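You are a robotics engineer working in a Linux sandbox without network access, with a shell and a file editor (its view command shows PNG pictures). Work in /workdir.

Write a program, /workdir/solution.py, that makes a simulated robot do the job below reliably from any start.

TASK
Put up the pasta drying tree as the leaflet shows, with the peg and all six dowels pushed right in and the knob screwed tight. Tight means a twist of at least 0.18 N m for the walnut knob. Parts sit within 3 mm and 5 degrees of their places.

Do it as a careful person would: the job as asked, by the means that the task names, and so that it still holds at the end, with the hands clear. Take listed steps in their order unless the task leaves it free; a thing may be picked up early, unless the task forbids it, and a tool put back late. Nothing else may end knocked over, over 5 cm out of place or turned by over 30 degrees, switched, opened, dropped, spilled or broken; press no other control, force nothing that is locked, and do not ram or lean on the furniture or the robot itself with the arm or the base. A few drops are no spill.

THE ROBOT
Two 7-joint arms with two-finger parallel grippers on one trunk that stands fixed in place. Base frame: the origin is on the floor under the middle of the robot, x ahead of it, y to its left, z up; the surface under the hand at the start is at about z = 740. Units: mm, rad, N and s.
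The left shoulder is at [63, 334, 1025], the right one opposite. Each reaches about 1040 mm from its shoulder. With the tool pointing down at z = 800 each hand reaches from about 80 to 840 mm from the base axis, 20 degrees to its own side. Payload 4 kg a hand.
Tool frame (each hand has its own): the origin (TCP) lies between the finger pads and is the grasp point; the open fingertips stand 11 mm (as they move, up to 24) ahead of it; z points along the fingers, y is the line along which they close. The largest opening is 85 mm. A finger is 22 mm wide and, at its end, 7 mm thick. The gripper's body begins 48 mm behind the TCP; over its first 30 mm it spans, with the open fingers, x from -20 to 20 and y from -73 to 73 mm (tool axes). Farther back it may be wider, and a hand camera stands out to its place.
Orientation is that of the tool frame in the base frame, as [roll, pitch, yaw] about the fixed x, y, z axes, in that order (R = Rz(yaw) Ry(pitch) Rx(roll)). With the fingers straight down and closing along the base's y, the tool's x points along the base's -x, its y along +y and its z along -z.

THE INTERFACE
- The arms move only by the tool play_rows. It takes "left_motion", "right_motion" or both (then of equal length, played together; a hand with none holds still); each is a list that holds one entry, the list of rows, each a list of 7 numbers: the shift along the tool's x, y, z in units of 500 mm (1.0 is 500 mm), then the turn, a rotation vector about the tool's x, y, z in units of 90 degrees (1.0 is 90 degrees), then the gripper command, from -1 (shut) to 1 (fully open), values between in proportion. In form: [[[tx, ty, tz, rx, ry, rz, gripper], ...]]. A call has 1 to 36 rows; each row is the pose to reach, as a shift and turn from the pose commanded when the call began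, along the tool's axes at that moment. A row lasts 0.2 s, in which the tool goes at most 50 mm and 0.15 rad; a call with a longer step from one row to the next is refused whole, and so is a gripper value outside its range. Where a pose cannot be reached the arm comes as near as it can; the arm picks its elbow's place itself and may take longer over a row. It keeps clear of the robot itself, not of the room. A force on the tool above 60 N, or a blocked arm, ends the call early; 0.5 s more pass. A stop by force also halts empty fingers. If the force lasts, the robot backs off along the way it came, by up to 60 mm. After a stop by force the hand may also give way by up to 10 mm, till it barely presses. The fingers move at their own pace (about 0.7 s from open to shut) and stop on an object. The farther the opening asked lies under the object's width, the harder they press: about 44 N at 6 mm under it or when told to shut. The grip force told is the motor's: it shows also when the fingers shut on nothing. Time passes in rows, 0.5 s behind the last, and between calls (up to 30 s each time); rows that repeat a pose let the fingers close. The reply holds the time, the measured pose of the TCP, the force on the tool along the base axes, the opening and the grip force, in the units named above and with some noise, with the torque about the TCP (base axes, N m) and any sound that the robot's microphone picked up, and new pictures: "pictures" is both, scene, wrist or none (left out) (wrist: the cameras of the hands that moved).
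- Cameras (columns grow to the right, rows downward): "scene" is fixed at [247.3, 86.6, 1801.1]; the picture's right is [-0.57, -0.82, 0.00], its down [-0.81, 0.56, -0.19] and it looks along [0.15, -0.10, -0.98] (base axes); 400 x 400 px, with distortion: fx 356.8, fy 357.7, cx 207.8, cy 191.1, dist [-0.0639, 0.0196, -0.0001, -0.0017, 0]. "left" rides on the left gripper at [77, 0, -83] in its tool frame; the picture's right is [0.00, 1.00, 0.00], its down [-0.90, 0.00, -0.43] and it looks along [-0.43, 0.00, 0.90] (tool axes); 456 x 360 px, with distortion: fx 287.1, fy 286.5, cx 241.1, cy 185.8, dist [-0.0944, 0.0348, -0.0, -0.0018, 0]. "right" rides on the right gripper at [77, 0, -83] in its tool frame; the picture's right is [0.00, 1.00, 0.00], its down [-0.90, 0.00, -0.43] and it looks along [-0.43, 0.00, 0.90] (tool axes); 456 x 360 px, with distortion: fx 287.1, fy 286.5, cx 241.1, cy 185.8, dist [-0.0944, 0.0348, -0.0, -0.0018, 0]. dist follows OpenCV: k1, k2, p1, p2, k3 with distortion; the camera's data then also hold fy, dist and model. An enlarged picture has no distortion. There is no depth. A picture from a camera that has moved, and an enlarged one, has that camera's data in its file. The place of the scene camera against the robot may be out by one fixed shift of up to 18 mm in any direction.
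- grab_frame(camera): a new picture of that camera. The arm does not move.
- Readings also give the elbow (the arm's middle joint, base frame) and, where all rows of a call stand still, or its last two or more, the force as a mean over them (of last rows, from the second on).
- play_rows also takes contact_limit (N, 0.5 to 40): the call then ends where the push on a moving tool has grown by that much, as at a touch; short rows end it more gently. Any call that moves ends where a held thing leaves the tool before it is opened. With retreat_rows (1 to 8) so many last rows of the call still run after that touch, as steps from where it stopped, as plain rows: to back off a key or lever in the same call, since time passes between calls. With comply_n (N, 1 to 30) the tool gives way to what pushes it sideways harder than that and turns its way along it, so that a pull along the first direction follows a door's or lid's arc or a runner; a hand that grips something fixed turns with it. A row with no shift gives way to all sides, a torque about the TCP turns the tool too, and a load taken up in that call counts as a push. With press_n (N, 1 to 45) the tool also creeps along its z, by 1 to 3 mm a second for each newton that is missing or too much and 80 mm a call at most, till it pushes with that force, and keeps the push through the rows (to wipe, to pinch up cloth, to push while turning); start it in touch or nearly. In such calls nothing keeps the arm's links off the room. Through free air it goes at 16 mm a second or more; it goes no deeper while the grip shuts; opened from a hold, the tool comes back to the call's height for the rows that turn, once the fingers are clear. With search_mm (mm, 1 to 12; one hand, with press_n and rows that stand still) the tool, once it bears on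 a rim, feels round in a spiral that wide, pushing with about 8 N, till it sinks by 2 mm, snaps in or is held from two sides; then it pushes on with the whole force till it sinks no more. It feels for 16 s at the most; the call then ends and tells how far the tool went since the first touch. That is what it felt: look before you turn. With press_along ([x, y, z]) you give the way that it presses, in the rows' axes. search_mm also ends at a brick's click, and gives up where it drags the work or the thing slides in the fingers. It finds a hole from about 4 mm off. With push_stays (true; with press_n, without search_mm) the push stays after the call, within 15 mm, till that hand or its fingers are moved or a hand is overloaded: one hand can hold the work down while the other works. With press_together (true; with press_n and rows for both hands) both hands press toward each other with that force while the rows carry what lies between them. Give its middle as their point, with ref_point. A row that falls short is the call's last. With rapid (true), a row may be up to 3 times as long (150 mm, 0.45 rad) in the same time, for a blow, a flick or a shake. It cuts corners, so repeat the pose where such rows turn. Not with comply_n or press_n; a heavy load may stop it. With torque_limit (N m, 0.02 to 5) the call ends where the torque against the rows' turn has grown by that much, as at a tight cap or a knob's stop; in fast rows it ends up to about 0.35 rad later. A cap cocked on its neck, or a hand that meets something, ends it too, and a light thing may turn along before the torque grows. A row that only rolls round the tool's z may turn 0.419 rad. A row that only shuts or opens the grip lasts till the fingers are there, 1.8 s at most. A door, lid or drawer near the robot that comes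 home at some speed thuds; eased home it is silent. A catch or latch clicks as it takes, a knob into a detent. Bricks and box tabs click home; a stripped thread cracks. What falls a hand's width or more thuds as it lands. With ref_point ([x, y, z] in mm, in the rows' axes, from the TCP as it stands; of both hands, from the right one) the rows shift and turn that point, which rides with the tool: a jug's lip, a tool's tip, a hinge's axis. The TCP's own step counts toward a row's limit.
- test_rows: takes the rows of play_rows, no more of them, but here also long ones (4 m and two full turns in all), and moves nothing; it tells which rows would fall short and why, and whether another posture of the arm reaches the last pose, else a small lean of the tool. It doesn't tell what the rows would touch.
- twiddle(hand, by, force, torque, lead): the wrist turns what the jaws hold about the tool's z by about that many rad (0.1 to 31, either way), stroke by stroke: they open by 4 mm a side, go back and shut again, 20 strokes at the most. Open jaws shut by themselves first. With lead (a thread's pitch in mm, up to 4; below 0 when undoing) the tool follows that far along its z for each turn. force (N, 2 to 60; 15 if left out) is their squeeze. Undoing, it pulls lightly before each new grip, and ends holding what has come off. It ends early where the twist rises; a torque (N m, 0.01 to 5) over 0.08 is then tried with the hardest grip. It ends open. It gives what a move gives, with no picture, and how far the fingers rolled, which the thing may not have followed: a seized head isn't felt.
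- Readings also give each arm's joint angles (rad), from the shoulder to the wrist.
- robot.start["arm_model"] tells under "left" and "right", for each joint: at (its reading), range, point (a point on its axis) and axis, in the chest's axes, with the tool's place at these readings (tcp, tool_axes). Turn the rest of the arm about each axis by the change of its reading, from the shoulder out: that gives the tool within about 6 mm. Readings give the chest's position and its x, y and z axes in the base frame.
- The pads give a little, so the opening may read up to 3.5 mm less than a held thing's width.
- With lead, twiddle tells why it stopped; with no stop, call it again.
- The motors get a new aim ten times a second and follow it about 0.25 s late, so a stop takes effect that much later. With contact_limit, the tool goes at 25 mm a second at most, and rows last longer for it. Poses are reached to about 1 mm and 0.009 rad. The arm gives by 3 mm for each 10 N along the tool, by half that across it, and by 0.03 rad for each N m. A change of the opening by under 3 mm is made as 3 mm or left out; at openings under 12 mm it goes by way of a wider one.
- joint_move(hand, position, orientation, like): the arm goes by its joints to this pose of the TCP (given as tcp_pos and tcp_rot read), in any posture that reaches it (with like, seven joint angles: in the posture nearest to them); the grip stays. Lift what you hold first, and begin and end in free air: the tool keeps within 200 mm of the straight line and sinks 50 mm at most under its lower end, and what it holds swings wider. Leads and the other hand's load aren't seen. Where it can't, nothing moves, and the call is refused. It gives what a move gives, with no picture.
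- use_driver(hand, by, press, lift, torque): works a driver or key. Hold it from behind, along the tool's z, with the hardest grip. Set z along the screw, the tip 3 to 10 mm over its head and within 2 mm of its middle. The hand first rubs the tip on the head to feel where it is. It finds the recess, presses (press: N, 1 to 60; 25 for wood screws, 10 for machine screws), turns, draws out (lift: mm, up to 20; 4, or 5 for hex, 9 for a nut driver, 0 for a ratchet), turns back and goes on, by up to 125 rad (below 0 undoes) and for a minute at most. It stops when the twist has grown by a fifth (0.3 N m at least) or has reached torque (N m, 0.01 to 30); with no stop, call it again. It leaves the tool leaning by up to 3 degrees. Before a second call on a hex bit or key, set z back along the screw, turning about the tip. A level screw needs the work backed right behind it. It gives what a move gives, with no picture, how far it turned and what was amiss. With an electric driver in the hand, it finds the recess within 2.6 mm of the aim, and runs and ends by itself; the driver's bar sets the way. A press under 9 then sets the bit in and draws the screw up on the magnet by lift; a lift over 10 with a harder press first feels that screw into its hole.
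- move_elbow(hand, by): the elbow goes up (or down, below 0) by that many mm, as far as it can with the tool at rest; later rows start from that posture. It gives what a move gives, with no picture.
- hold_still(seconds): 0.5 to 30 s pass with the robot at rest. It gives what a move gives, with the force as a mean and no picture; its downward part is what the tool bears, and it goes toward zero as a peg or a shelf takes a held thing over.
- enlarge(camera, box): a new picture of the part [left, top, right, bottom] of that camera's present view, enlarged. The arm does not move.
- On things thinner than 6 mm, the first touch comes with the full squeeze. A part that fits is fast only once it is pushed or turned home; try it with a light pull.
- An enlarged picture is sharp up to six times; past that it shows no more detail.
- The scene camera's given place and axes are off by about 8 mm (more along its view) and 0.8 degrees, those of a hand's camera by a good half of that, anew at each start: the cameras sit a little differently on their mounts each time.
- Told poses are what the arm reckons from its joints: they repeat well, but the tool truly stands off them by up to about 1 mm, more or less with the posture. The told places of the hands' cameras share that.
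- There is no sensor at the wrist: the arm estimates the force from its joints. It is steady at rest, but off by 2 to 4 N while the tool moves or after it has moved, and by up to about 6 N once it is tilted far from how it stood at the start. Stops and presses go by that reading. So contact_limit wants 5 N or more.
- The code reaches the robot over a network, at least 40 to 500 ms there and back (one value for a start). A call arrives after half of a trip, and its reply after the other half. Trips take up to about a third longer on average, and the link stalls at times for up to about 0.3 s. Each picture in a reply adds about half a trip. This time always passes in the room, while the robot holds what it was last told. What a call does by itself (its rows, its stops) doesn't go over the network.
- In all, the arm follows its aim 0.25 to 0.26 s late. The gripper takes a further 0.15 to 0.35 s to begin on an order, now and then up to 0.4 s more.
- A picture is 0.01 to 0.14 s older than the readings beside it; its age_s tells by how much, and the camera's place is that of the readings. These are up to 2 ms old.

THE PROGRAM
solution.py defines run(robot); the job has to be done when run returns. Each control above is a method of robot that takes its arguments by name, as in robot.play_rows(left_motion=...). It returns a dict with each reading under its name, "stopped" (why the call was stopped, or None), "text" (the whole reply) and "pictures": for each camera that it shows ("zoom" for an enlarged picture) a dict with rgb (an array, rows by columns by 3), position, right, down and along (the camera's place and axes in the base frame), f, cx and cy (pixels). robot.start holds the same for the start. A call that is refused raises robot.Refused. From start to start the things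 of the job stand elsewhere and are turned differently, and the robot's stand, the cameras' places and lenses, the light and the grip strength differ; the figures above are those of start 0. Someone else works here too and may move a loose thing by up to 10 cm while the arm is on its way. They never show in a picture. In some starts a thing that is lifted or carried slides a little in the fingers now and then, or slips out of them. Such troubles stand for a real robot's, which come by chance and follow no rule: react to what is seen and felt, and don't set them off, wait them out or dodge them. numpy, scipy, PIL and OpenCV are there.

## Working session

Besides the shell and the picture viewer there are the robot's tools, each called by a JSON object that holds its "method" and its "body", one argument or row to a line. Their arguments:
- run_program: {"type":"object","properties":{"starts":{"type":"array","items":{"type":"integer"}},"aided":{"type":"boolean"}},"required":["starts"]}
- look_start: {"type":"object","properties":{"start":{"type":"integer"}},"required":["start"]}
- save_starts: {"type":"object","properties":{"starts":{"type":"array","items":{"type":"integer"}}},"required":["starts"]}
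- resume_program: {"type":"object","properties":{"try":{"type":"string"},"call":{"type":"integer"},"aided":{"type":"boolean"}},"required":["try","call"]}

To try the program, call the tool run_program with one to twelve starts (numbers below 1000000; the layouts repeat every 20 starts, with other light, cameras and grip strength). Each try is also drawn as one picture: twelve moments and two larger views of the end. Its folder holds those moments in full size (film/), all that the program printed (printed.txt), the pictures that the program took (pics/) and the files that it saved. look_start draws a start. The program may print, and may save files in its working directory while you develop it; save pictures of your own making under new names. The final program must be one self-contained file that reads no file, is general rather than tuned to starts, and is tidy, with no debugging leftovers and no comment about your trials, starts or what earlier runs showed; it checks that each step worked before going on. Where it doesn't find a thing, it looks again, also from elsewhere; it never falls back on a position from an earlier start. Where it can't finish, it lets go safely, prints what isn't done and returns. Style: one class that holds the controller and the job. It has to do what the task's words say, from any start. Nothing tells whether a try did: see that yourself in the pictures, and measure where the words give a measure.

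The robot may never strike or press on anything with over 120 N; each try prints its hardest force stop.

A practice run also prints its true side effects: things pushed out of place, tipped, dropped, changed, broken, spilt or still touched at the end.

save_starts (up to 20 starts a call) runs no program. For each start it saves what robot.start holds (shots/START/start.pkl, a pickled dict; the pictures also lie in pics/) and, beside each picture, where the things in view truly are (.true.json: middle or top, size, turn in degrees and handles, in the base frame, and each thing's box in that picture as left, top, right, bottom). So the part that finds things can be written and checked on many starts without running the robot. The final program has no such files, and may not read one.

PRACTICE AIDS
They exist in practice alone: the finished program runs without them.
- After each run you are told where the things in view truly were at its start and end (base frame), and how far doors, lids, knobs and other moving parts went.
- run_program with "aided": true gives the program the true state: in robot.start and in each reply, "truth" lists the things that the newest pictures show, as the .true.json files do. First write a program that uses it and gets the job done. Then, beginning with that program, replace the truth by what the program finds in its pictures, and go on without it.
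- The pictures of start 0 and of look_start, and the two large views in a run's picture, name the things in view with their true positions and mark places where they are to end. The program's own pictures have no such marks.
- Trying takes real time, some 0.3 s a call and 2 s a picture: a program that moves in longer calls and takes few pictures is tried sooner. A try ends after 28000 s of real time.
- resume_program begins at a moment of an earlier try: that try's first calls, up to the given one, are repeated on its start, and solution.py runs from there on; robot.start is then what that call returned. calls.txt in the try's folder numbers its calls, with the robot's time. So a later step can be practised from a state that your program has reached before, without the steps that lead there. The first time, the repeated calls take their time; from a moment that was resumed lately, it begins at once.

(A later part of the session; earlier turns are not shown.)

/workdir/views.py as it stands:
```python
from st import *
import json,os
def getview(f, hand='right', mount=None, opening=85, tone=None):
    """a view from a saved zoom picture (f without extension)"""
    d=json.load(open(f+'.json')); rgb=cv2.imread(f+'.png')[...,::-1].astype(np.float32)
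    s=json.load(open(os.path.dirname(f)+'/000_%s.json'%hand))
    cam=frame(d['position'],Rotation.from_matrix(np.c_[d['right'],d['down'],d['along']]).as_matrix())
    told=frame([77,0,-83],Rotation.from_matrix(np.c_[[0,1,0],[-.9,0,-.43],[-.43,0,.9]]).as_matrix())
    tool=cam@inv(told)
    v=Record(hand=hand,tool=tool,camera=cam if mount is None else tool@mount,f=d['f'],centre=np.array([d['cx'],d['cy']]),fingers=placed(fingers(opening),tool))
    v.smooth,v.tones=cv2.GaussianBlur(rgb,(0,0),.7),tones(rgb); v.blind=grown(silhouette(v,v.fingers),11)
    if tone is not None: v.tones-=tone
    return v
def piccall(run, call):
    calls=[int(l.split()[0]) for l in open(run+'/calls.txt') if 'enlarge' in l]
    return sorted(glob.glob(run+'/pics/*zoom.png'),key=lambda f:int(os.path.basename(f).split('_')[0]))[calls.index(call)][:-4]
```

```bash
cd /workdir && sed -n 900,1330p solution.py
```

```text
                    if ground[around].mean() > 0.6 and blob.guesses[0].overlap > 0.5:
                        found.append(blob)
        return sorted(found, key=lambda blob: -blob.guesses[0].overlap)

    def fallen(self, name):
        """Whether a mishap may have left parts of this kind lying anyhow."""
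        return family(name) in self.upset and name != "foot"

    def settle(self, name, views, blob):
        """The pose of the part behind a patch in the first of these views, however it has come to rest."""
        part, found = kind(name), []
        spread = np.r_[3, 3, 3, [6 / max(part.length[0], 30)] * 2, 0.15 if name == "head" else 0.001]

        def best(starts, spread):
            return max((fit(part.shape, views, start, spread, start @ frame(part.middle),
                            self.surroundings(name, views[0])) for start in starts), key=lambda result: result.support)

        for floor in (0, 10, 20, 28):
            for guess in guesses(views[0], blob, part, part.lies, TABLE + floor)[:9]:
                body = placed(part.shape, guess.pose)
                filled = [material(view, part.colour, -1)[drawn(view, body)] for view in views]
                found.append((np.concatenate(filled).mean(), guess.pose))
        pose = best([pose for _, pose in sorted(found, key=lambda option: -option[0])[:14]], spread).pose
        return best([pose @ double for double in part.doubles], spread / 2)

    def study(self, hand, names):
        """Looks from three sides at those of these parts that may have fallen, and notes just how they lie.
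        Tells which of them it could not make out."""
        names = [name for name in names if self.fallen(name)]
        unsure, stops = set(names), [shift(-35, -45), shift(-35, 45), shift(x=15)]
        for name in names:
            pose = self.vantage(hand, name, stops) if name in unsure else None
            if pose is None:
                continue
            part, middle, views = kind(name), self.middle(name), []
            self.travel(hand, pose @ stops[0])
            for stop in stops:
                self.glide(hand, pose @ stop)
                views.insert(0, self.look(hand, middle + (part.length[1] / 2 + 10) * COMPASS))
            first, blobs_seen = max(((view, self.sightings(view, name)) for view in views), key=lambda s: len(s[1]))
            for blob in blobs_seen:
                found = self.settle(name, [first, *(view for view in views if view is not first)], blob)
                apart = {n: part.cloud.query(moved(inv(self.where[n]) @ found.pose, part.skin))[0].mean()
                         for n in names if kind(n) is part}
                nearest = min(apart, key=apart.get)
                if found.score > GOOD_FIT and apart[nearest] < 25:
                    self.where[nearest] = found.pose
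                    unsure.discard(nearest)
        return unsure

    def vantage(self, hand, name, stops):
        """A free pose, with these stops round it, from which a loose part is in sight; None if there is none."""
        self.set_fingers(hand, 85)
        distance = max(1.5 * kind(name).length[1], 270)
        poses = [(self.burden(hand, [pose @ stop for stop in stops], 85) + more / 100 + abs(tilt + 15) / 30, pose)
                 for more, heading, tilt in product((0, 70, 150), range(0, 360, 45), (-30, -15, 0, 15))
                 for pose in [self.viewpoint(hand, self.middle(name), heading, tilt, distance + more)]]
        poses = [pose for cost, pose in sorted(poses, key=lambda option: option[0]) if cost < np.inf]
        return next((pose for pose in poses if self.in_sight(hand, name, [pose @ stop for stop in stops])
                     and next(self.routes(hand, pose @ stops[0]), None)), None)

    def in_sight(self, hand, name, poses):
        """Whether the tree leaves a camera's view of a part free at these poses of its hand."""
        rays = np.vstack([np.linspace(self.middle(name), (pose @ self.mount[hand])[:3, 3], 60) for pose in poses])
        return all(kind(n).cloud.query(moved(inv(self.where[n]), rays))[0].min() > 12 for n in self.tree[1:])

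    def note_backdrop(self, view):
        """Takes pale things at the back, such as the leaflet, for walls that lean away from their near edges."""
        for blob in blobs(view, material(view, "marble"), TABLE):
            if blob.length > 200 or not blob.whole and blob.edge[:, 0].max() > 820:
                edge = blob.edge[(blob.edge[:, 0] > 600) & (blob.edge[:, 0] < 1000)]
                strips = edge[:, 1] // 12
                near = [edge[strips == strip][edge[strips == strip, 0].argmin()] for strip in set(strips)]
                wall = [(x + 0.45 * h, y, TABLE + h) for x, y in near for h in range(0, 290, 12)]
                self.backdrop = cKDTree(np.vstack([self.backdrop.data, *wall]))

    def note_parts(self, view, names):
        """Notes roughly where these loose parts lie; tells which of them were seen."""
        seen = set()
        for group in set(map(family, names)):
            wanted = sorted(name for name in names if name.startswith(group))
            others = [self.middle(n) for n in self.where if n.startswith(group) and n not in wanted + self.tree]
            found = [b for b in self.sightings(view, group) if all(norm((b.middle - m)[:2]) > 20 for m in others)]
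            for name, blob in zip(wanted, found):
                self.where[name] = blob.guesses[0].pose
                self.doubts[name] = [guess.pose for guess in blob.guesses[1:3]]
                seen.add(name)
        return seen

    def tour(self, hand, near=None):
        """Pictures from one lookout after another; if a point is given, those that look towards it come first."""
        def distance(lookout):
            return 0 if near is None else norm(moved(lookout @ self.mount[hand], [0, 0, 450])[:2] - near[:2])

        self.set_fingers(hand, 85)
        for lookout in sorted(LOOKOUTS[hand], key=distance):
            if next(self.routes(hand, lookout), None):
                self.travel(hand, lookout)
                yield self.look(hand)

    def search(self, hand, names, near=None):
        """Looks from one place after another till these loose parts are seen, and forgets those that are not.
        A sighting that a closer look does not bear out counts only if no better one is had."""
        missing, glimpses = {name for name in names if name not in self.tree}, {}
        for count, view in enumerate(self.tour(hand, near) if missing else []):
            if not self.tree:
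                self.note_backdrop(view)
            seen = self.note_parts(view, missing)
            unsure = self.study(hand, sorted(seen))
            glimpses.update({name: self.where[name] for name in unsure})
            missing -= seen - unsure
            if not missing and (count or near is not None):
                break
        self.where = {name: pose for name, pose in self.where.items() if name not in missing}
        self.where.update({name: pose for name, pose in glimpses.items() if name in missing})

    def survey(self):
        """Looks for all loose parts: with each hand for its own, and then for those that the other has missed."""
        for hand, names in (("left", ["rest", *DOWELS]), ("right", STACK)):
            self.search(hand, names)
            self.park(hand)
        for hand, names in (("left", STACK), ("right", DOWELS)):
            self.search(hand, [name for name in names if name not in self.where])
            self.park(hand)

    def find(self, hand, name):
        """Looks for a part that is not where it was."""
        last = name if name in self.where else "foot"
        self.search(hand, ["rest", *DOWELS] if name in DOWELS else [name],
                    self.middle(last) if last in self.where else None)
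        if name not in self.where:
            raise RuntimeError(f"the {name} is not to be seen")

    def viewpoint(self, hand, target, heading, tilt, distance):
        """The tool's pose that puts a point in the middle of the picture."""
        camera = facing(heading, tilt) @ self.mount[hand]
        return frame(target - distance * camera[:3, 2] - camera[:3, 3], facing(heading, tilt))

    def measure(self, hand, name):
        """Measures a loose part that is in view, roughly where it is thought to be."""
        part, middle = kind(name), self.middle(name)
        view = self.look(hand, np.vstack([extent(self.body(name)) + 18 * way for way in COMPASS]))
        starts = [self.where[name]]
        if not self.fallen(name):
            starts += self.doubts.pop(name, [])
            starts += [guess.pose for blob in self.sightings(view, name) for guess in blob.guesses[:3]
                       if norm((blob.middle - middle)[:2]) < 18]
        self.refit(name, view, ON_TABLE, frame(middle), starts, least=0)
        starts = [self.where[name] @ double for double in part.doubles]
        return self.refit(name, view, ON_TABLE, frame(self.middle(name)), starts) and self.coloured(name, view)

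    def coloured(self, name, view):
        """Whether the picture has the part's colour where the part is thought to be."""
        mask = drawn(view, self.body(name))
        return mask.any() and material(view, kind(name).colour, -1)[mask].mean() > 0.4

    def measure_foot(self, view):
        """Measures the bare foot in a view, with any heading; tells whether it was there."""
        pose = frame(self.where["foot"][:3, 3]) @ turn("z", bearing(self.where["foot"][:3, 0]))
        for spread in (12, 3):
            pose = fit(FOOT[:1], [view], pose, [spread, spread, spread, 0.008, 0.008, 0.001], pose).pose
        starts = [pose @ turn("z", angle) for angle in (0, 15, -15, 30)]
        found = max((fit(FOOT[:4], [view], start, [1.5, 1.5, 2, 0.01, 0.01, 0.12], start @ shift(z=26))
                     for start in starts), key=lambda result: result.support)
        self.where["foot"] = found.pose
        return found.score > 0.6

    def calibrate(self, hand):
        """Looks at the foot from several sides. That gives the camera's true place on the hand, and the
        foot's pose with the way of its cross hole."""
        if "foot" not in self.where:
            self.find(hand, "foot")
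        sights = []
        for heading, tilts in ((10, (15, 0)), (-70, (15, 0)), (-160, (-40, -25)), (-240, (5, -15, -30))):
            poses = [self.viewpoint(hand, self.middle("foot"), -heading * SIDE[hand], t, 240) for t in tilts]
            poses = [pose for pose in poses if self.burden(hand, [pose, shift(z=-15) @ pose], 85) < 2.5]
            if poses:
                self.travel(hand, poses[0])
                view = self.look(hand, extent(self.body("foot")))
                if not self.measure_foot(view):
                    del self.where["foot"]
                    raise RuntimeError("the foot is not where it was seen")
                sights.append((view, self.where["foot"]))

        def misfit(x):
            socket = shift(x[6], x[7], TABLE + 40) @ turn("z", x[8])
            errors = [inv(socket) @ view.camera @ twist(x[:6]) @ inv(view.camera) @ pose @ shift(z=40)
                      for view, pose in sights]
            return np.concatenate([x[:3] / 25, x[3:6] * 40] + [np.r_[e[:3, 3], 100 * rotvec(e)] for e in errors])

        sights = [(view, pose @ min(SIXTHS, key=lambda s: gap(pose @ s, sights[-1][1])[1])) for view, pose in sights]
        while len(sights) > 2:
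            last = sights[-1][1]
            solved = least_squares(misfit, np.r_[np.zeros(6), last[:2, 3], bearing(last[:3, 0])])
            errors = abs(solved.fun[6:]).reshape(-1, 6).max(1)
            if errors.max() < 1.3:
                break
            del sights[errors.argmax()]
        else:
            raise RuntimeError("the views of the foot disagree")
        hole = max(SIXTHS[:3], key=lambda s: sum(
            fit(FOOT, [view], pose @ s, [0.2, 0.2, 0.2, 0.002, 0.002, 0.005], pose).support for view, pose in sights))
        self.mount[hand] = self.mount[hand] @ twist(solved.x[:6])
        self.where["foot"] = shift(*solved.x[6:8], TABLE) @ turn("z", solved.x[8]) @ hole

    def move_tree(self, change):
        for name in self.tree:
            self.where[name] = change @ self.where[name]

    def refit_tree(self, name, view, spread, pivot):
        """Measures one part of the tree anew; the others go with it."""
        before = self.where[name]
        if not self.refit(name, view, spread, frame(pivot)):
            raise RuntimeError(f"the {name} is not where it was")
        self.where[name], change = before, self.where[name] @ inv(before)
        self.move_tree(change)

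    def find_tree(self):
        """Measures the tree anew from high above, wherever it stands and however it is turned."""
        hand, before = "right", self.where["foot"]
        shape = [s for name in self.tree for s in placed(self.body(name), inv(before))]
        for wide in self.tour(hand, self.middle("foot")):
            pose = frame(disc(wide, material(wide, "marble"), TABLE + 26, 80) - self.middle("foot")) @ before
            uv = pixels(wide, extent(placed(FOOT, pose)))
            if (uv < 0).any() or (uv > [WIDTH, HEIGHT]).any() or norm((wide.camera - pose)[:2, 3]) < 90:
                continue
            close = self.look(hand, extent(placed(FOOT, pose)))
            pose = fit(FOOT[:1], [close], pose, [6, 6, 1, 0.004, 0.004, 0.001], pose).pose
            found = max((fit(shape, [wide, close], pose @ turn("z", angle), [1, 1, 0.7, 0.003, 0.003, 0.08], pose)
                         for angle in range(0, 360, 15)),
                        key=lambda result: result.support - 0.5 * min(gap(result.pose, before)[1], 60))
            if found.score > GOOD_FIT:
                self.move_tree(shift(*found.pose[:2, 3], TABLE) @ turn("z", bearing(found.pose[:3, 0])) @ inv(before))
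                return self.park(hand)
        raise RuntimeError("the foot is not to be seen")

    # ------------------------------------------------------------ handling

    def pick(self, hand, name, ends, grips):
        """Takes a loose part with one of these grips that also suits one of its end poses.
        Grips that have failed are noted as balks and not tried again, and places that allow none as snags."""
        for attempt in range(7):
            if name not in self.where:
                self.find(hand, name)
            hold = self.choose_grip(hand, name, ends, grips)
            if not hold:
                self.snags.append(self.middle(name))
                raise RuntimeError(f"there is no way to grip the {name}")
            self.set_fingers(hand, hold.opening)
            if not next(self.routes(hand, shift(z=60) @ self.where[name] @ hold.pose), None):
                self.balks.append((hand, self.where[name] @ hold.pose))
                continue
            self.travel(hand, shift(z=60) @ self.where[name] @ hold.pose)
            if not self.measure(hand, name):
                self.upset.update([family(name)] if attempt else [])
                self.find(hand, name)
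                continue
            hold = self.choose_grip(hand, name, ends, grips, near=self.tool(hand))
            if hold and gap(self.tool(hand), self.where[name] @ hold.pose)[1] < 25 and self.take(hand, name, hold):
                return
        raise RuntimeError(f"the {name} could not be taken")

    def take(self, hand, name, hold):
        """Comes down on a part, makes sure that it is still there, grips it and lifts it; tells whether that worked."""
        goal = self.where[name] @ hold.pose
        self.asked[hand], self.way_out[hand] = hold.opening, shift(z=45) @ goal
        self.glide(hand, shift(z=45) @ goal)
        self.glide(hand, goal, step=5, contact_limit=8)
        arrived = gap(self.tool(hand), goal)[0] < 4
        view = self.look(hand, extent(self.body(name)))
        there = self.refit(name, view, [1, 1, 0.7, 0.004, 0.004, 0.015], frame(self.middle(name)))
        if there and self.coloured(name, view):
            origin = self.where[name]
            if arrived:
                if gap(self.tool(hand), origin @ hold.pose)[0] > 0.8:
                    self.glide(hand, origin @ hold.pose)
                self.set_fingers(hand, 0)
            if arrived and -4.5 < self.opening(hand) - hold.width < 2:
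                self.load[hand] = Record(name=name, pose=inv(self.tool(hand)) @ origin, width=hold.width, origin=origin)
            else:
                self.set_fingers(hand, hold.opening)
                self.balks.append((hand, goal))
        self.glide(hand, shift(z=30 if self.load[hand] else 60) @ self.tool(hand))
        del self.way_out[hand]
        return self.load[hand] is not None

    def grip_options(self, hand, name, lie, grips):
        """The ways in which an arm can grip a part that lies so, the easiest first."""
        options = []
        for twin, hold in product(kind(name).twins, grips):
            tool = lie @ twin @ hold.pose
            if (abs(tool[2, 1]) < 0.25 and tool[2, 2] < -0.5
                    and all(max(gap(tool, pose)) > 4 for balked, pose in self.balks if balked == hand)):
                poses = [tool, shift(z=60) @ tool]
                cost, opening = min((self.burden(hand, poses, hold.width + play, [name]) + 6 / play, hold.width + play)
                                    for play in (20, 11, 6))
                if cost < np.inf:
                    cost += hold.toll + min(self.burden(hand, [shift(z=z) @ tool for z in (150, 240)], opening), 3)
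                    options.append(Record(**vars(hold), lie=lie @ twin, opening=opening, cost=cost))
        return sorted(options, key=lambda option: option.cost)

    def awkwardness(self, hand, name, hold, ends):
        """How awkward it is to bring a part in this grip to the easiest of its end poses."""
        return min(self.burden(hand, [shift(z=z) @ end @ hold.pose for z in (0, 25)], hold.width, [name, "foot"])
                   for end in ends)

    def choose_grip(self, hand, name, ends, grips, near=None):
        options = self.grip_options(hand, name, self.where[name], grips)
        for hold in options:
            hold.cost += self.awkwardness(hand, name, hold, ends)
            hold.cost += 0 if near is None else gap(hold.lie @ hold.pose, near)[1] / 30
        hold = min(options, key=lambda option: option.cost, default=None)
        if hold and hold.cost < np.inf:
            self.where[name] = hold.lie
            return hold

    def carry(self, hand, name, ends, grips):
        """Moves a loose part to whichever of these poses suits the arm."""
        self.pick(hand, name, ends, grips)
        load = self.load[hand]
        ends = sorted(ends, key=lambda end: gap(end, load.origin)[1] / 200 + self.burden(
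            hand, [shift(z=z) @ end @ inv(load.pose) for z in (3, 25)], load.width + 16))
        free = (end for end in ends if next(self.routes(hand, shift(z=25) @ end @ inv(load.pose)), None))
        self.put_down(hand, next(free, ends[0]))

    def free_places(self, hand, name, lie, grips, shun):
        """Poses of a part on the table, away from all else, in which a hand can take it; the best first."""
        part, places = kind(name), []
        if name == "post":
            lie = max((lie @ sixth for sixth in SIXTHS), key=lambda pose: pose[2, :3] @ self.where[name][2, :3])
        others = [moved(pose, kind(n).skin) for n, pose in self.where.items() if n != name]
        others = cKDTree(np.vstack([*others, *shun, *self.snags, self.backdrop.data]))

        def crowding(place):
            return (max(70 - others.query(moved(place, part.skin))[0].min(), 0) / 20
                    + norm((moved(place, part.middle) - self.middle(name))[:2]) / 400)

        for heading in range(0, 360, 30):
            place = min((shift(x, y * SIDE[hand], TABLE) @ turn("z", heading) @ lie
                         for x in range(400, 601, 40) for y in range(60, 421, 40)), key=crowding)
            places += [(hold.cost + crowding(place), place) for hold in self.grip_options(hand, name, place, grips)[:1]]
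        return [place for _, place in sorted(places, key=lambda option: option[0])]

    def relay(self, hand, name, grips, shun=()):
        """Lays a part at a free place, so turned that this hand can take it with one of these grips. If that
        can't be done in one go, a head or knob is laid on its side first, or the part on the other hand's side."""
        part = kind(name)
        righting = [hold for hold in part.spare if hold.pose[2, 2] < -0.5]
        on_side = [(hand, part.lies[1], righting)] if name in ("head", "knob") else []
        for taker, lie, holds in [(hand, part.lies[0], grips), *on_side, (OTHER[hand], part.lies[0], part.spare)]:
            places = self.free_places(taker, name, lie, holds, shun)
            for ends, carrier in product((places[:4], places[4:]), (hand, OTHER[hand])):
                if ends and self.choose_grip(carrier, name, ends, part.spare):
                    self.park(OTHER[carrier])
                    self.carry(carrier, name, ends, part.spare)
                    self.study(carrier, [name])
                    return self.park(carrier)
        raise RuntimeError(f"there is no way to grip the {name}")

    def lies_ready(self, hand, name, grips):
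        return (all(norm(self.middle(name) - snag) > 15 for snag in self.snags)
                and any(hold.cost < 10 for hold in self.grip_options(hand, name, self.where[name], grips)))

    def lay_ready(self, hand, name):
        """Makes sure that a part lies where and how a hand can grip it for its joint."""
        grips = kind(name).grips
        if name == "post":
            grips = [hold for hold in grips if self.awkwardness(hand, name, hold, self.seats(name)) < np.inf]
        if name not in self.where:
            self.find(hand, name)
        for _ in range(3):
            if not self.lies_ready(hand, name, grips):
                self.relay(hand, name, grips)

    def regard(self, hand, view):
        """Measures how the held part sits in the fingers, also if it has slid or rolled there."""
        load = self.load[hand]
        pivot = view.tool @ shift(z=fingertip(load.width) - 10)
        score = self.refit(load.name, view, IN_FINGERS, pivot)
        if score < 0.75:
            starts = [pivot @ turn("y", angle) @ inv(pivot) @ self.where[load.name] @ slide
                      for angle in range(-21, 22, 7) for slide in SLIDES[:5]]
            least = max(score + 0.1, GOOD_FIT)
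            score = self.refit(load.name, view, 2 * IN_FINGERS, pivot, starts, least=least) or score
        if score < (GOOD_FIT if load.name == "peg" else SURE_FIT):
            raise RuntimeError(f"the {load.name} is not to be seen in the fingers")
        load.pose = inv(view.tool) @ self.where[load.name]

    def let_go(self, hand):
        """Opens the fingers and draws them back."""
        width, self.load[hand] = self.opening(hand), None
        self.way_out[hand] = self.tool(hand) @ shift(z=-45)
        self.set_fingers(hand, width + 16)
        self.glide(hand, self.way_out.pop(hand))

    def put_down(self, hand, pose, height=25):
        goal = pose @ inv(self.load[hand].pose)
        if max(gap(self.tool(hand), shift(z=height) @ goal)) > 8:
            self.travel(hand, shift(z=height) @ goal)
        self.glide(hand, shift(z=height - 13) @ goal)
        self.glide(hand, shift(z=-0.5) @ goal, step=3, contact_limit=10)
        self.let_go(hand)

    def hold_tree(self, hand, pose, width):
        """Comes along the fingers to this pose on the tree and grips it."""
        self.way_out[hand] = pose @ shift(z=-45)
        self.glide(hand, pose @ shift(z=-35))
        self.glide(hand, pose, step=5, contact_limit=8)
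        if gap(self.tool(hand), pose)[0] < 4:
            self.set_fingers(hand, 0)
        if not -4.5 < self.opening(hand) - width < 2.5:
            raise RuntimeError(f"the {hand} hand has no hold on the tree")

    def free_hands(self):
        """Takes the hands out of the work, puts back what they hold, and parks them."""
        for hand in sorted(self.way_out, key=lambda h: not self.load[h]):
            if not self.load[hand]:
                self.set_fingers(hand, self.opening(hand) + 16)
            self.glide(hand, self.way_out.pop(hand), step=5, contact_limit=25)
        for hand in sorted(SIDE, key=lambda h: bool(self.load[h])):
            if self.load[hand]:
                self.put_down(hand, self.load[hand].origin, 75)
            self.rise(hand)
            self.park(hand)

    # ------------------------------------------------------------ joining

    def mouths(self, name):
        """The frames of the holes that a part may go into, on its host; z is the way in."""
        if name == "post":
            return "foot", [half @ shift(z=66) @ FLIP for half in HALVES]
```

```bash
cd /workdir && sed -n 1330,1809p solution.py
```

```text
            return "foot", [half @ shift(z=66) @ FLIP for half in HALVES]
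        if name == "peg":
            far = abs(wrapped(bearing(self.where["foot"][:3, 0]) - PEG_HEADING)) > 90
            return "foot", [HALVES[int(far)] @ shift(-15.5, 0, 47) @ ACROSS]
        if name == "head":
            return "post", [sixth @ shift(z=215.5) @ FLIP for sixth in SIXTHS]
        if name == "knob":
            return "head", [sixth @ shift(z=38) @ FLIP for sixth in SIXTHS]
        return "head", [self.face()]

    def face(self):
        """The mouth of the hole in the head that is being worked on. The holes are filled anticlockwise."""
        faces = [sixth @ shift(-29, 0, 13) @ ACROSS for sixth in SIXTHS]
        dowels = [moved(inv(self.where["head"]), self.middle(name)) for name in self.tree if name in DOWELS]
        if dowels:
            return faces[(round(bearing(-dowels[-1]) / 60) + (not self.pending)) % 6]
        return min(faces, key=lambda face: abs(self.askew(face)))

    def askew(self, face, side=DOWEL_SIDE):
        """By how much the tree has to turn for this hole to look towards a side, by default the left hand's."""
        return wrapped(side - bearing(-(self.where["head"] @ face)[:3, 2]))

    def seats(self, name):
        host, mouths = self.mouths(name)
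        return [self.where[host] @ mouth @ shift(z=kind(name).depth) @ inv(kind(name).lead) for mouth in mouths]

    def hole(self, joint):
        return self.where[joint.host] @ joint.mouth

    def depth(self, joint):
        return (inv(self.hole(joint)) @ self.where[joint.name] @ kind(joint.name).lead)[2, 3]

    def inserted(self, joint, depth):
        """The tool's pose that holds the part in line with its hole, at this depth."""
        return self.hole(joint) @ shift(z=depth) @ inv(self.load[joint.hand].pose @ kind(joint.name).lead)

    def watch(self, joint, back):
        """Measures the held part and its hole in one picture, which reaches so far back from the mouth."""
        hole = self.hole(joint)
        view = self.look(joint.hand, moved(hole, list(product((-24, 24), (-24, 24), (-back, 30)))))
        self.regard(joint.hand, view)
        self.refit_tree(joint.host, view, [1.5, 1.5, 1, 0.006, 0.006, 0.03], hole[:3, 3])

    def bring(self, hand, name, standoff, aside=0.0):
        """Takes a part and brings it before its hole, a little aside so that the camera sees both."""
        self.pick(hand, name, self.seats(name), kind(name).grips)
        host, mouths = self.mouths(name)
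        joints = [Record(hand=hand, name=name, host=host, mouth=mouth, standoff=standoff, aside=aside,
                         felt=False, force=0) for mouth in mouths]
        joint = min(joints, key=lambda j: self.burden(
            hand, [self.inserted(j, -standoff), self.inserted(j, kind(name).depth)], self.load[hand].width, self.tree))
        self.travel(hand, self.inserted(joint, -standoff - 15) @ shift(x=-aside))
        return joint

    def line_up(self, joint):
        hand, aside = joint.hand, shift(x=-joint.aside)
        for _ in range(4):
            self.glide(hand, self.inserted(joint, -joint.standoff) @ aside)
            self.watch(joint, joint.standoff + 40)
            distance, angle = gap(self.tool(hand), self.inserted(joint, -joint.standoff) @ aside)
            if distance < 3 and angle < 2:
                self.glide(hand, self.inserted(joint, -joint.standoff))
                self.way_out[hand] = self.inserted(joint, -joint.standoff - 15)
                return
        raise RuntimeError(f"the {joint.name} does not come in line")

    def press(self, joint, force, **options):
        way = self.tool(joint.hand)[:3, :3].T @ self.hole(joint)[:3, 2]
        self.play(joint.hand, np.zeros((8, 6)), press_n=force, press_along=way.tolist(), **options)

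    def push_in(self, joint, forces, least):
        """Pushes the held part into its hole, harder and harder, till it is seen to be home and the hand has gone
        that far too. It is let go if it is at least so deep."""
        hand, home = joint.hand, kind(joint.name).depth
        self.line_up(joint)
        mouth, way = self.inserted(joint, 0)[:3, 3], self.hole(joint)[:3, 2]
        self.glide(hand, self.inserted(joint, home + 2), step=3, contact_limit=forces[0] + 4)
        for force in (*forces, forces[-1]):
            self.press(joint, force)
            self.watch(joint, 50)
            gone = (self.tool(hand)[:3, 3] - mouth) @ way
            depth = min(self.depth(joint), gone + 10)
            if depth > home - 0.8 or min(depth, gone) < 6:
                break
        if force > 6:
            self.press(joint, 6)
        if depth < least:
            raise RuntimeError(f"the {joint.name} does not go in")
        self.joined(joint)
        self.let_go(hand)

    def joined(self, joint):
        self.load[joint.hand] = None
        self.where[joint.name] = self.hole(joint) @ shift(z=kind(joint.name).depth) @ inv(kind(joint.name).lead)
        self.tree.append(joint.name)

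    def squeeze(self, force, shifts):
        """Presses the hands towards each other while each shifts by so much; tells where they then are."""
        motions = {}
        for hand, way in zip(SIDE, shifts):
            row = np.r_[self.tool(hand)[:3, :3].T @ way, 0, 0, 0]
            motions.update(self.motion(hand, np.outer([0.4, 0.8, 1, 1, 1, 1], row)))
        stopped = self.order("play_rows", **motions, press_n=force, press_together=True, ref_point=[0, 0, 0])
        if stopped and LOST_TOUCH not in stopped:
            raise RuntimeError(f"the hands were stopped: {stopped}")
        return np.array([self.tool(hand)[:3, 3] for hand in SIDE])

    def squeeze_in(self, joint, depth, force, limit):
        """Presses a dowel, now so deep, into the braced head; tells whether it was felt to come home under
        a force greater than any that it has had before. Loaded arms give sideways, which would jam it, so the
        hands are steered back onto their lines; friction keeps the right one at its height."""
        way, home = self.hole(joint)[:3, 2], kind(joint.name).depth
        places = origins = np.array([self.tool(hand)[:3, 3] for hand in SIDE])
        start, mended = (places[0] - places[1]) @ way - depth, np.zeros((2, 3))
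        for _ in range(16):
            mend = np.clip((origins - places) @ (np.eye(3) - np.outer(way, way)), -2, 2) * [[1, 1, 1], [1, 1, 0]]
            places, mended = self.squeeze(force, mend), mended + mend
            last, depth = depth, (places[0] - places[1]) @ way - start - 0.04 * (force - 7)
            joint.force = max(force, joint.force) if depth - last > 0.7 else joint.force
            felt = depth > home - 1 and force > joint.force + 3
            if felt or depth > home + 6 or force == limit and depth - last < 0.5:
                break
            if depth - last < 2.5 or depth > home - 1:
                force = min(force + 4, limit)
        joint.force = max(force, joint.force)
        self.squeeze(1, -mended)
        return felt

    def dowel_depth(self, joint):
        """Measures how deep a dowel sits, from where its outer end and the head are in one picture."""
        view = self.look("left", extent(self.body("head") + placed(DOWEL, self.hole(joint) @ shift(z=-75))))
        self.refit_tree("head", view, [2.5, 5.5, 0.7, 0.006, 0.006, 0.025], self.middle("head"))
        starts = [self.hole(joint) @ shift(z=depth - 75) for depth in np.arange(20, 4, -1.5)]
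        score = self.refit(joint.name, view, [0.15, 0.15, 1.5, 0.025, 0.025, 0.001], self.hole(joint), starts)
        return self.depth(joint) if score > SURE_FIT and self.coloured(joint.name, view) else None

    def dowel_end(self, joint):
        """Measures a dowel from both sides, which shows how far it droops; tells where its outer end is."""
        above, views = self.tool("left"), []
        for aside in (-45, 45):
            self.glide("left", above @ shift(y=aside))
            views.append(self.look("left", extent(self.body(joint.name))))
        if not self.refit(joint.name, views[1], [0.7, 0.7, 3, 0.04, 0.04, 0.001], self.hole(joint), earlier=views[:1]):
            raise RuntimeError(f"the {joint.name} is not where it was")
        return moved(self.where[joint.name], [0, 0, -75])

    def push_by_end(self, joint):
        """Pushes a dowel that sits in its hole further in, with the edge of the shut fingers against its end.
        They lean, since the wrist is too weak for a hard push across the hand, and lift the end into line."""
        end, hole = self.dowel_end(joint), self.hole(joint)
        way, sag = hole[:3, 2], hole[2, 3] - end[2]
        touches = {tilt: prod(end + 0.7 * UP, bearing(-way), -tilt, 0) for tilt in (45, 35, 25, 12)}
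        back = frame(-15 * way)
        touch = touches[min(touches, key=lambda t: self.burden("left", [back @ touches[t]], 0, self.tree) - t / 6)]
        self.set_fingers("left", 0)
        self.travel("left", back @ touch)
        self.way_out["left"] = back @ touch
        if self.glide("left", frame(11 * way) @ touch, step=2, contact_limit=6):
            span = gap(self.tool("left"), self.tool("right"))[0]
            if all(norm(np.subtract(*self.squeeze(7, [lift * UP, 0 * UP]))) > span - 4 for lift in (0, sag)):
                joint.felt = self.squeeze_in(joint, self.depth(joint), 21, HARD_PUSH)
        self.glide("left", back @ self.tool("left"))
        del self.way_out["left"]

    # ------------------------------------------------------------ the steps

    def set_foot(self):
        """Sets the foot where both hands can work on it, with its cross hole towards the right hand.
        Loose parts that lie in the way are laid aside first."""
        here = self.where["foot"]
        spots = np.vstack([here[:2, 3], TREE_SPOT + np.mgrid[-45:106:15, -90:91:15].reshape(2, -1).T])
        clear = {name: cdist(spots, moved(pose, kind(name).skin)[:, :2]).min(1) - 80
                 for name, pose in self.where.items() if name != "foot"}
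        behind = self.backdrop.query(np.c_[spots, np.full(len(spots), TABLE + 229)])[0]
        away = norm(spots - TREE_SPOT, axis=1)
        cost = np.maximum(away - 50, 0) + 0.2 * norm(spots - here[:2, 3], axis=1) + 3 * np.maximum(210 - behind, 0)
        for name, room in clear.items():
            cost += np.clip(90 - 2 * room, 0, 60 if name in STACK else 500) + 30 * (room < 15)
        if "rest" in self.where:
            cost += np.maximum(300 - norm(spots - self.middle("rest")[:2], axis=1), 0)
        best = (cost - 15 * (np.arange(len(spots)) == 0)).argmin()
        ends = [shift(*spots[best], TABLE) @ turn("z", PEG_HEADING) @ half for half in HALVES]
        for name in STACK:
            if name in clear and clear[name][best] < 15:
                self.relay("right", name, kind(name).grips, [moved(ends[0], kind("foot").skin * [1.3, 1.3, 1])])
        if not any(gap(here, end)[0] < 20 and gap(here, end)[1] < 15 for end in ends):
            self.carry("right", "foot", ends, kind("foot").grips)

    def fit_post(self):
        self.lay_ready("right", "post")
        self.push_in(self.bring("right", "post", 10), (6, 12, 18), 38.5)

    def hold_post(self, side):
        """Grips the post low down with the left hand, from about this side."""
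        holds = [grip(frame(self.middle("foot") + 79 * UP), side + a, -70, 22, 13).pose for a in (-30, 30)]
        hold = min(holds, key=lambda p: self.burden("left", [p, p @ shift(z=-60)], 40, self.tree))
        self.set_fingers("left", 46)
        self.travel("left", hold @ shift(z=-60))
        hold = inv(self.where["foot"]) @ hold
        view = self.look("left", extent(self.body("foot")))
        self.refit_tree("foot", view, [2, 2, 0.7, 0.004, 0.004, 0.04], self.middle("foot"))
        self.hold_tree("left", self.where["foot"] @ hold, 22)

    def peg_offset(self):
        """Measures, from above and aside, by how much the peg stands out of its seat."""
        hole = self.hole(self.peg_joint)
        poses = [self.viewpoint("right", hole[:3, 3], bearing(hole[:3, 2]) + side, 0, 380) for side in (-90, 90)]
        self.travel("right", min(poses, key=lambda pose: self.burden("right", [pose], self.opening("right"))))
        view = self.look("right", moved(hole, list(product((-35, 35), (-35, 35), (-45, 50)))))
        self.refit_tree("foot", view, [3, 3, 0.7, 0.004, 0.004, 0.04], hole[:3, 3])
        starts = [self.hole(self.peg_joint) @ shift(z=-out) for out in range(0, 30, 5)]
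        if not self.refit("peg", view, [0.3, 0.3, 2.5, 0.02, 0.02, 0.02], hole, starts):
            raise RuntimeError("the peg is not to be seen in the foot")
        return kind("peg").depth - self.depth(self.peg_joint)

    def nudge_peg(self, force):
        """Pushes the peg by its end with the shut fingers, which lean so as to pass under any dowels."""
        way, end = self.hole(self.peg_joint)[:3, 2], moved(self.where["peg"], [0, 0, -22])
        reach, away = kind("peg").depth - self.depth(self.peg_joint) + 0.6 * force, frame(20 * UP - 20 * way)
        touch = min((prod(end + 2 * UP, bearing(way), tilt, 0) for tilt in (30, 48)),
                    key=lambda pose: self.burden("right", [away @ pose, frame(-8 * way) @ pose], 0))
        self.set_fingers("right", 0)
        self.travel("right", away @ touch)
        self.way_out["right"] = away @ touch
        self.glide("right", frame(-8 * way) @ touch)
        self.glide("right", frame(reach * way) @ touch, step=2, contact_limit=force)
        self.glide("right", self.way_out.pop("right"))
        self.set_fingers("right", 50)

    def fit_peg(self):
        """Pushes the peg in with the right hand while the left holds the post; if need be again, and harder."""
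        if not self.pending:
            self.lay_ready("right", "peg")
            self.peg_joint = self.bring("right", "peg", 8)
        joint = self.peg_joint
        self.hold_post(bearing(self.hole(joint)[:3, 2]))
        if self.pending:
            joint.force = min(joint.force + 12, 36)
            self.nudge_peg(joint.force)
        else:
            self.push_in(joint, (11, 16, 22), 12)
        self.pending = joint
        self.let_go("left")
        self.park("left")
        if self.peg_offset() > 1.2:
            raise RuntimeError("the peg is not right in")
        self.pending = None

    def fit_head(self):
        self.lay_ready("right", "head")
        self.push_in(self.bring("right", "head", 20, 38), (6, 12, 18), 24)

    def fit_knob(self):
        """Sets the knob on the stud and screws it down till the twist has risen well past the one asked."""
        if self.pending:
            self.hold_from_above("knob", kind("knob").grips[0])
        else:
            self.lay_ready("right", "knob")
            joint = self.bring("right", "knob", 10, 20)
            self.line_up(joint)
            self.glide("right", self.inserted(joint, 12), step=2, contact_limit=6)
            if self.depth(joint) < 2:
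                raise RuntimeError("the knob does not go on the stud")
            self.press(joint, 2)
            self.joined(joint)
            self.pending = joint
        for _ in range(5):
            if "torque asked" in self.order("twiddle", hand="right", by=12, force=15, torque=KNOB_TWIST, lead=1.0):
                break
        else:
            raise RuntimeError("the knob does not come tight")
        self.let_go("right")
        view = self.look("right", extent(self.body("knob") + self.body("head")))
        self.refit_tree("head", view, [2, 2, 0.7, 0.006, 0.006, 0.06], self.middle("head"))
        if not self.refit("knob", view, [0.5, 0.5, 2, 0.01, 0.01, 0.001], frame(self.middle("knob"))):
            raise RuntimeError("the knob is not to be seen on the head")
        if self.depth(self.pending) < kind("knob").depth - 2.5:
            raise RuntimeError("the knob has stuck before it is down")
        self.pending = None

    def hold_from_above(self, name, hold, heading=180):
        """Has a look at the head, and grips it or the knob with the right hand, from near this heading."""
        pose = min((sixth @ hold.pose for sixth in SIXTHS),
                   key=lambda pose: abs(wrapped(bearing(-(self.where[name] @ pose)[:3, 0]) - heading)))
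        self.view_head(shift(z=45) @ self.where[name] @ pose)
        self.hold_tree("right", self.where[name] @ pose, hold.width)

    def view_head(self, pose):
        if self.asked["right"] < 75:
            self.set_fingers("right", 85)
        self.travel("right", pose)
        view = self.look("right", extent(self.body("head")))
        self.refit_tree("head", view, [3, 3, 0.7, 0.004, 0.004, 0.06], self.middle("head"))

    def turn_tree(self, face, side=DOWEL_SIDE):
        """Turns the tree by its head till a hole looks towards a side.
        The turn goes a little too far and back, which centres the post in its socket."""
        for _ in range(5):
            if abs(self.askew(face, side)) < 8:
                return
            self.hold_from_above("head", ABOVE_DOWELS, 180 - np.clip(self.askew(face, side), -70, 70) / 2)
            before, width = self.tool("right"), self.opening("right")
            roll = -np.radians(np.clip(self.askew(face, side), -70, 70))
            beyond = roll + 0.045 * np.sign(roll)
            rolls = [*np.linspace(0, beyond, int(abs(roll) / 0.1) + 2)[1:], beyond, beyond, roll, roll]
            self.play("right", np.outer(rolls, [0, 0, 0, 0, 0, 1]))
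            if abs(self.opening("right") - width) > 2:
                raise RuntimeError("the head has slipped in the fingers")
            self.move_tree(self.tool("right") @ inv(before))
            self.let_go("right")
        raise RuntimeError("the tree does not turn")

    def brace(self, face):
        """Sets the right hand's fingertips behind the head, on either side of the opposite hole."""
        def behind(distance):
            far = self.where["head"] @ face @ shift(z=58 + distance)
            return prod(far[:3, 3], bearing(far[:3, 2]), -45, 15)

        self.view_head(shift(z=55) @ behind(4))
        self.set_fingers("right", 15)
        self.way_out["right"] = behind(4) @ shift(z=-60)
        self.glide("right", shift(z=28) @ behind(4))
        self.glide("right", behind(0.7), step=3, contact_limit=6)
        if gap(self.tool("right"), behind(0.7))[0] > 3:
            raise RuntimeError("the right hand does not come down behind the head")

    def movable(self, name):
        return any(self.grip_options(hand, name, self.where[name], kind(name).spare) for hand in SIDE)

    def next_dowel(self):
        """Of the loose dowels that can be gripped, one that the tree will overhang, or else the uppermost."""
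        def rank(name):
            distance = norm((self.middle(name) - self.middle("foot"))[:2])
            return distance > 200, distance - 30 * self.middle(name)[2]

        loose = [name for name in DOWELS if name not in self.tree]
        known = sorted((name for name in loose if name in self.where), key=rank)
        ready = (name for name in known if self.lies_ready("left", name, kind(name).grips)
                 or not rank(name)[0] and self.movable(name))
        return next(ready, None) or next(filter(self.movable, known), (known or loose)[0])

    def clear_dowel(self, name, face):
        """Makes sure that a dowel lies ready. If it is out of reach under the tree, the empty hole is turned
        over it meanwhile."""
        if name in self.where and not self.movable(name):
            self.turn_tree(face, bearing(self.middle(name) - self.middle("foot")))
            self.park("right")
            self.relay("left", name, kind(name).grips, [self.middle("foot") + 170 * np.array(
                [turn("z", angle)[:3, 0] for angle in range(0, 360, 20)])])
            self.turn_tree(face)
        self.lay_ready("left", name)

    def start_dowel(self, name):
        """Takes a dowel and pushes it in as hard as the grip allows."""
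        joint = self.bring("left", name, 8)
        self.line_up(joint)
        self.glide("left", self.inserted(joint, 20), step=2, contact_limit=6)
        self.squeeze(7, np.zeros((2, 3)))
        if self.depth(joint) < 4.5:
            self.press(joint, 8, search_mm=5)
        depth = self.depth(joint)
        if depth < 4.5:
            raise RuntimeError(f"the {joint.name} does not go into its hole")
        self.joined(joint)
        self.pending = joint
        joint.felt = self.squeeze_in(joint, depth, 14, 0.6 * self.reading["left_gripper_force"])
        self.let_go("left")

    def finish_dowel(self):
        """Pushes the last dowel by its end till it is seen to be home."""
        joint, pushes, misses = self.pending, 0, 0
        while True:
            viewpoint = self.hole(joint) @ shift(z=-60) @ kind("dowel").grips[0].pose @ shift(z=-50 - 50 * misses)
            if gap(self.tool("left"), viewpoint)[0] > 25:
                self.travel("left", viewpoint)
            depth = self.dowel_depth(joint)
            if depth is None and misses:
                self.tree.remove(joint.name)
                self.pending = None
                raise RuntimeError(f"the {joint.name} is not to be seen in the head")
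            if depth is None:
                misses += 1
            elif depth > kind("dowel").depth - (1.4 if joint.force == HARD_PUSH else 0.8 if joint.felt else 0.2):
                self.pending = None
                return self.glide("left", frame(40 * UP - 90 * self.hole(joint)[:3, 2]) @ self.tool("left"))
            elif pushes == 3:
                raise RuntimeError(f"the {joint.name} does not go right in")
            else:
                self.push_by_end(joint)
                self.set_fingers("left", 26)
                pushes += 1

    def fit_dowel(self):
        """Pushes a dowel in with the left hand while the right backs the head."""
        face = self.face()
        self.turn_tree(face)
        if self.pending:
            self.brace(face)
        else:
            name = self.next_dowel()
            self.clear_dowel(name, face)
            self.brace(face)
            self.start_dowel(name)
        self.finish_dowel()
        self.let_go("right")

    def fit_foot(self):
        self.calibrate("right")
        self.set_foot()
        self.park("right")
        self.calibrate("left")
        self.search("left", ["rest", *DOWELS])
        self.park("left")
        if abs(wrapped(bearing(self.where["foot"][:3, 0]) - PEG_HEADING, 180)) > 25:
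            raise RuntimeError("the foot's cross hole does not look towards the right hand")
        self.tree.append("foot")

    def check_peg(self):
        """The work on the head can walk the peg out. If it has, the peg is turned towards the right hand and
        pushed home again."""
        self.free_hands()
        if self.peg_offset() > 0.8:
            self.turn_tree(inv(self.where["head"]) @ self.hole(self.peg_joint), PEG_HEADING - 180)
            self.peg_offset()
            self.nudge_peg(12)
            if self.peg_offset() > 1.2:
                raise RuntimeError("the peg is not right in")
        self.checked = True

    def remaining(self):
        unfinished = [self.pending.name] if self.pending else []
        missing = [name for name in STACK + DOWELS if name not in self.tree]
        return unfinished + missing + ([] if self.checked else ["check of the peg"])

    def take_stock(self):
        """Frees the hands and looks for everything anew."""
        self.free_hands()
        if len(self.tree) > 1:
            self.find_tree()
        else:
            self.tree = []
        self.survey()

    def next_step(self):
        steps = {"foot": self.fit_foot, "post": self.fit_post, "peg": self.fit_peg, "head": self.fit_head,
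                 "knob": self.fit_knob, "dowel": self.fit_dowel, "check": self.check_peg}
        steps[family(self.remaining()[0])]()

    def lower_loads(self):
        """Lowers what the hands still hold till it touches, and lets go."""
        for hand in SIDE:
            if self.load[hand]:
                self.glide(hand, shift(z=TABLE - self.tool(hand)[2, 3]) @ self.tool(hand), step=5, contact_limit=6)
                self.let_go(hand)

    def succeeds(self, step):
        try:
            step()
        except Exception as mishap:
            print(f"Mishap: {mishap}.")
            return False
        return True

    def work(self):
        """Does one step after another, and takes stock before the first and after each mishap."""
        mishaps, in_a_row = 0, 0
        while self.remaining() and mishaps < 15 and in_a_row < 5:
            informed = self.where and not in_a_row or self.succeeds(self.take_stock)
            if informed and self.succeeds(self.next_step):
                in_a_row = 0
            else:
                self.upset.update(map(family, self.remaining()[:1]))
                mishaps, in_a_row = mishaps + 1, in_a_row + 1
        if not any(self.succeeds(self.free_hands) for _ in range(3)):
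            self.succeeds(self.lower_loads)
        print(f"Not done: {', '.join(self.remaining())}." if self.remaining() else "The tree is up.")


def run(robot):
    DryingTree(robot).work()
```

```bash
cd /workdir && ls runs | tail -14; cat rg.sh; cat v1.py; for d in runs/046_start8{0,2,6,8}; do echo == $d; cat $d/printed.txt; tail -1 $d/calls.txt; done
```

```text
044_start77
045_start68
046_start78
046_start79
046_start80
046_start81
046_start82
046_start83
046_start84
046_start85
046_start86
046_start87
046_start88
046_start89
#!/bin/bash
# rg.sh run from to [all]: log between calls
awk -v a=$2 -v b=$3 '{ if (match($0, /#[0-9]+/)) n=substr($0,RSTART+1,RLENGTH-1)+0; if (n>=a && n<=b) print }' runs/$1/log.txt | if [ -z "$4" ]; then grep -v "^ *#[0-9]* [lr] play\|> travel\|> let_go"; else cat; fi | sed 's/^ *//; s/stopped in row [0-9]* ([a-z]* hand): //' | uniq | cut -c1-${W:-150}
from views import *
print(' '.join(piccall('runs/'+sys.argv[1],int(c))+'.png' for c in sys.argv[2:]))
== runs/046_start80
Mishap: the foot is not where it was seen.
The tree is up.
667 1632.7 s joint_move
== runs/046_start82
Mishap: the post is not to be seen in the fingers.
The tree is up.
743 1815.0 s joint_move
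== runs/046_start86
Mishap: the head has left the fingers.
Mishap: the post has left the fingers.
Mishap: the post is not to be seen in the fingers.
Mishap: the post is not to be seen in the fingers.
Mishap: the post has left the fingers.
The tree is up.
1013 2631.7 s joint_move
== runs/046_start88
Mishap: the head is not where it was.
The tree is up.
740 1897.7 s joint_move
```

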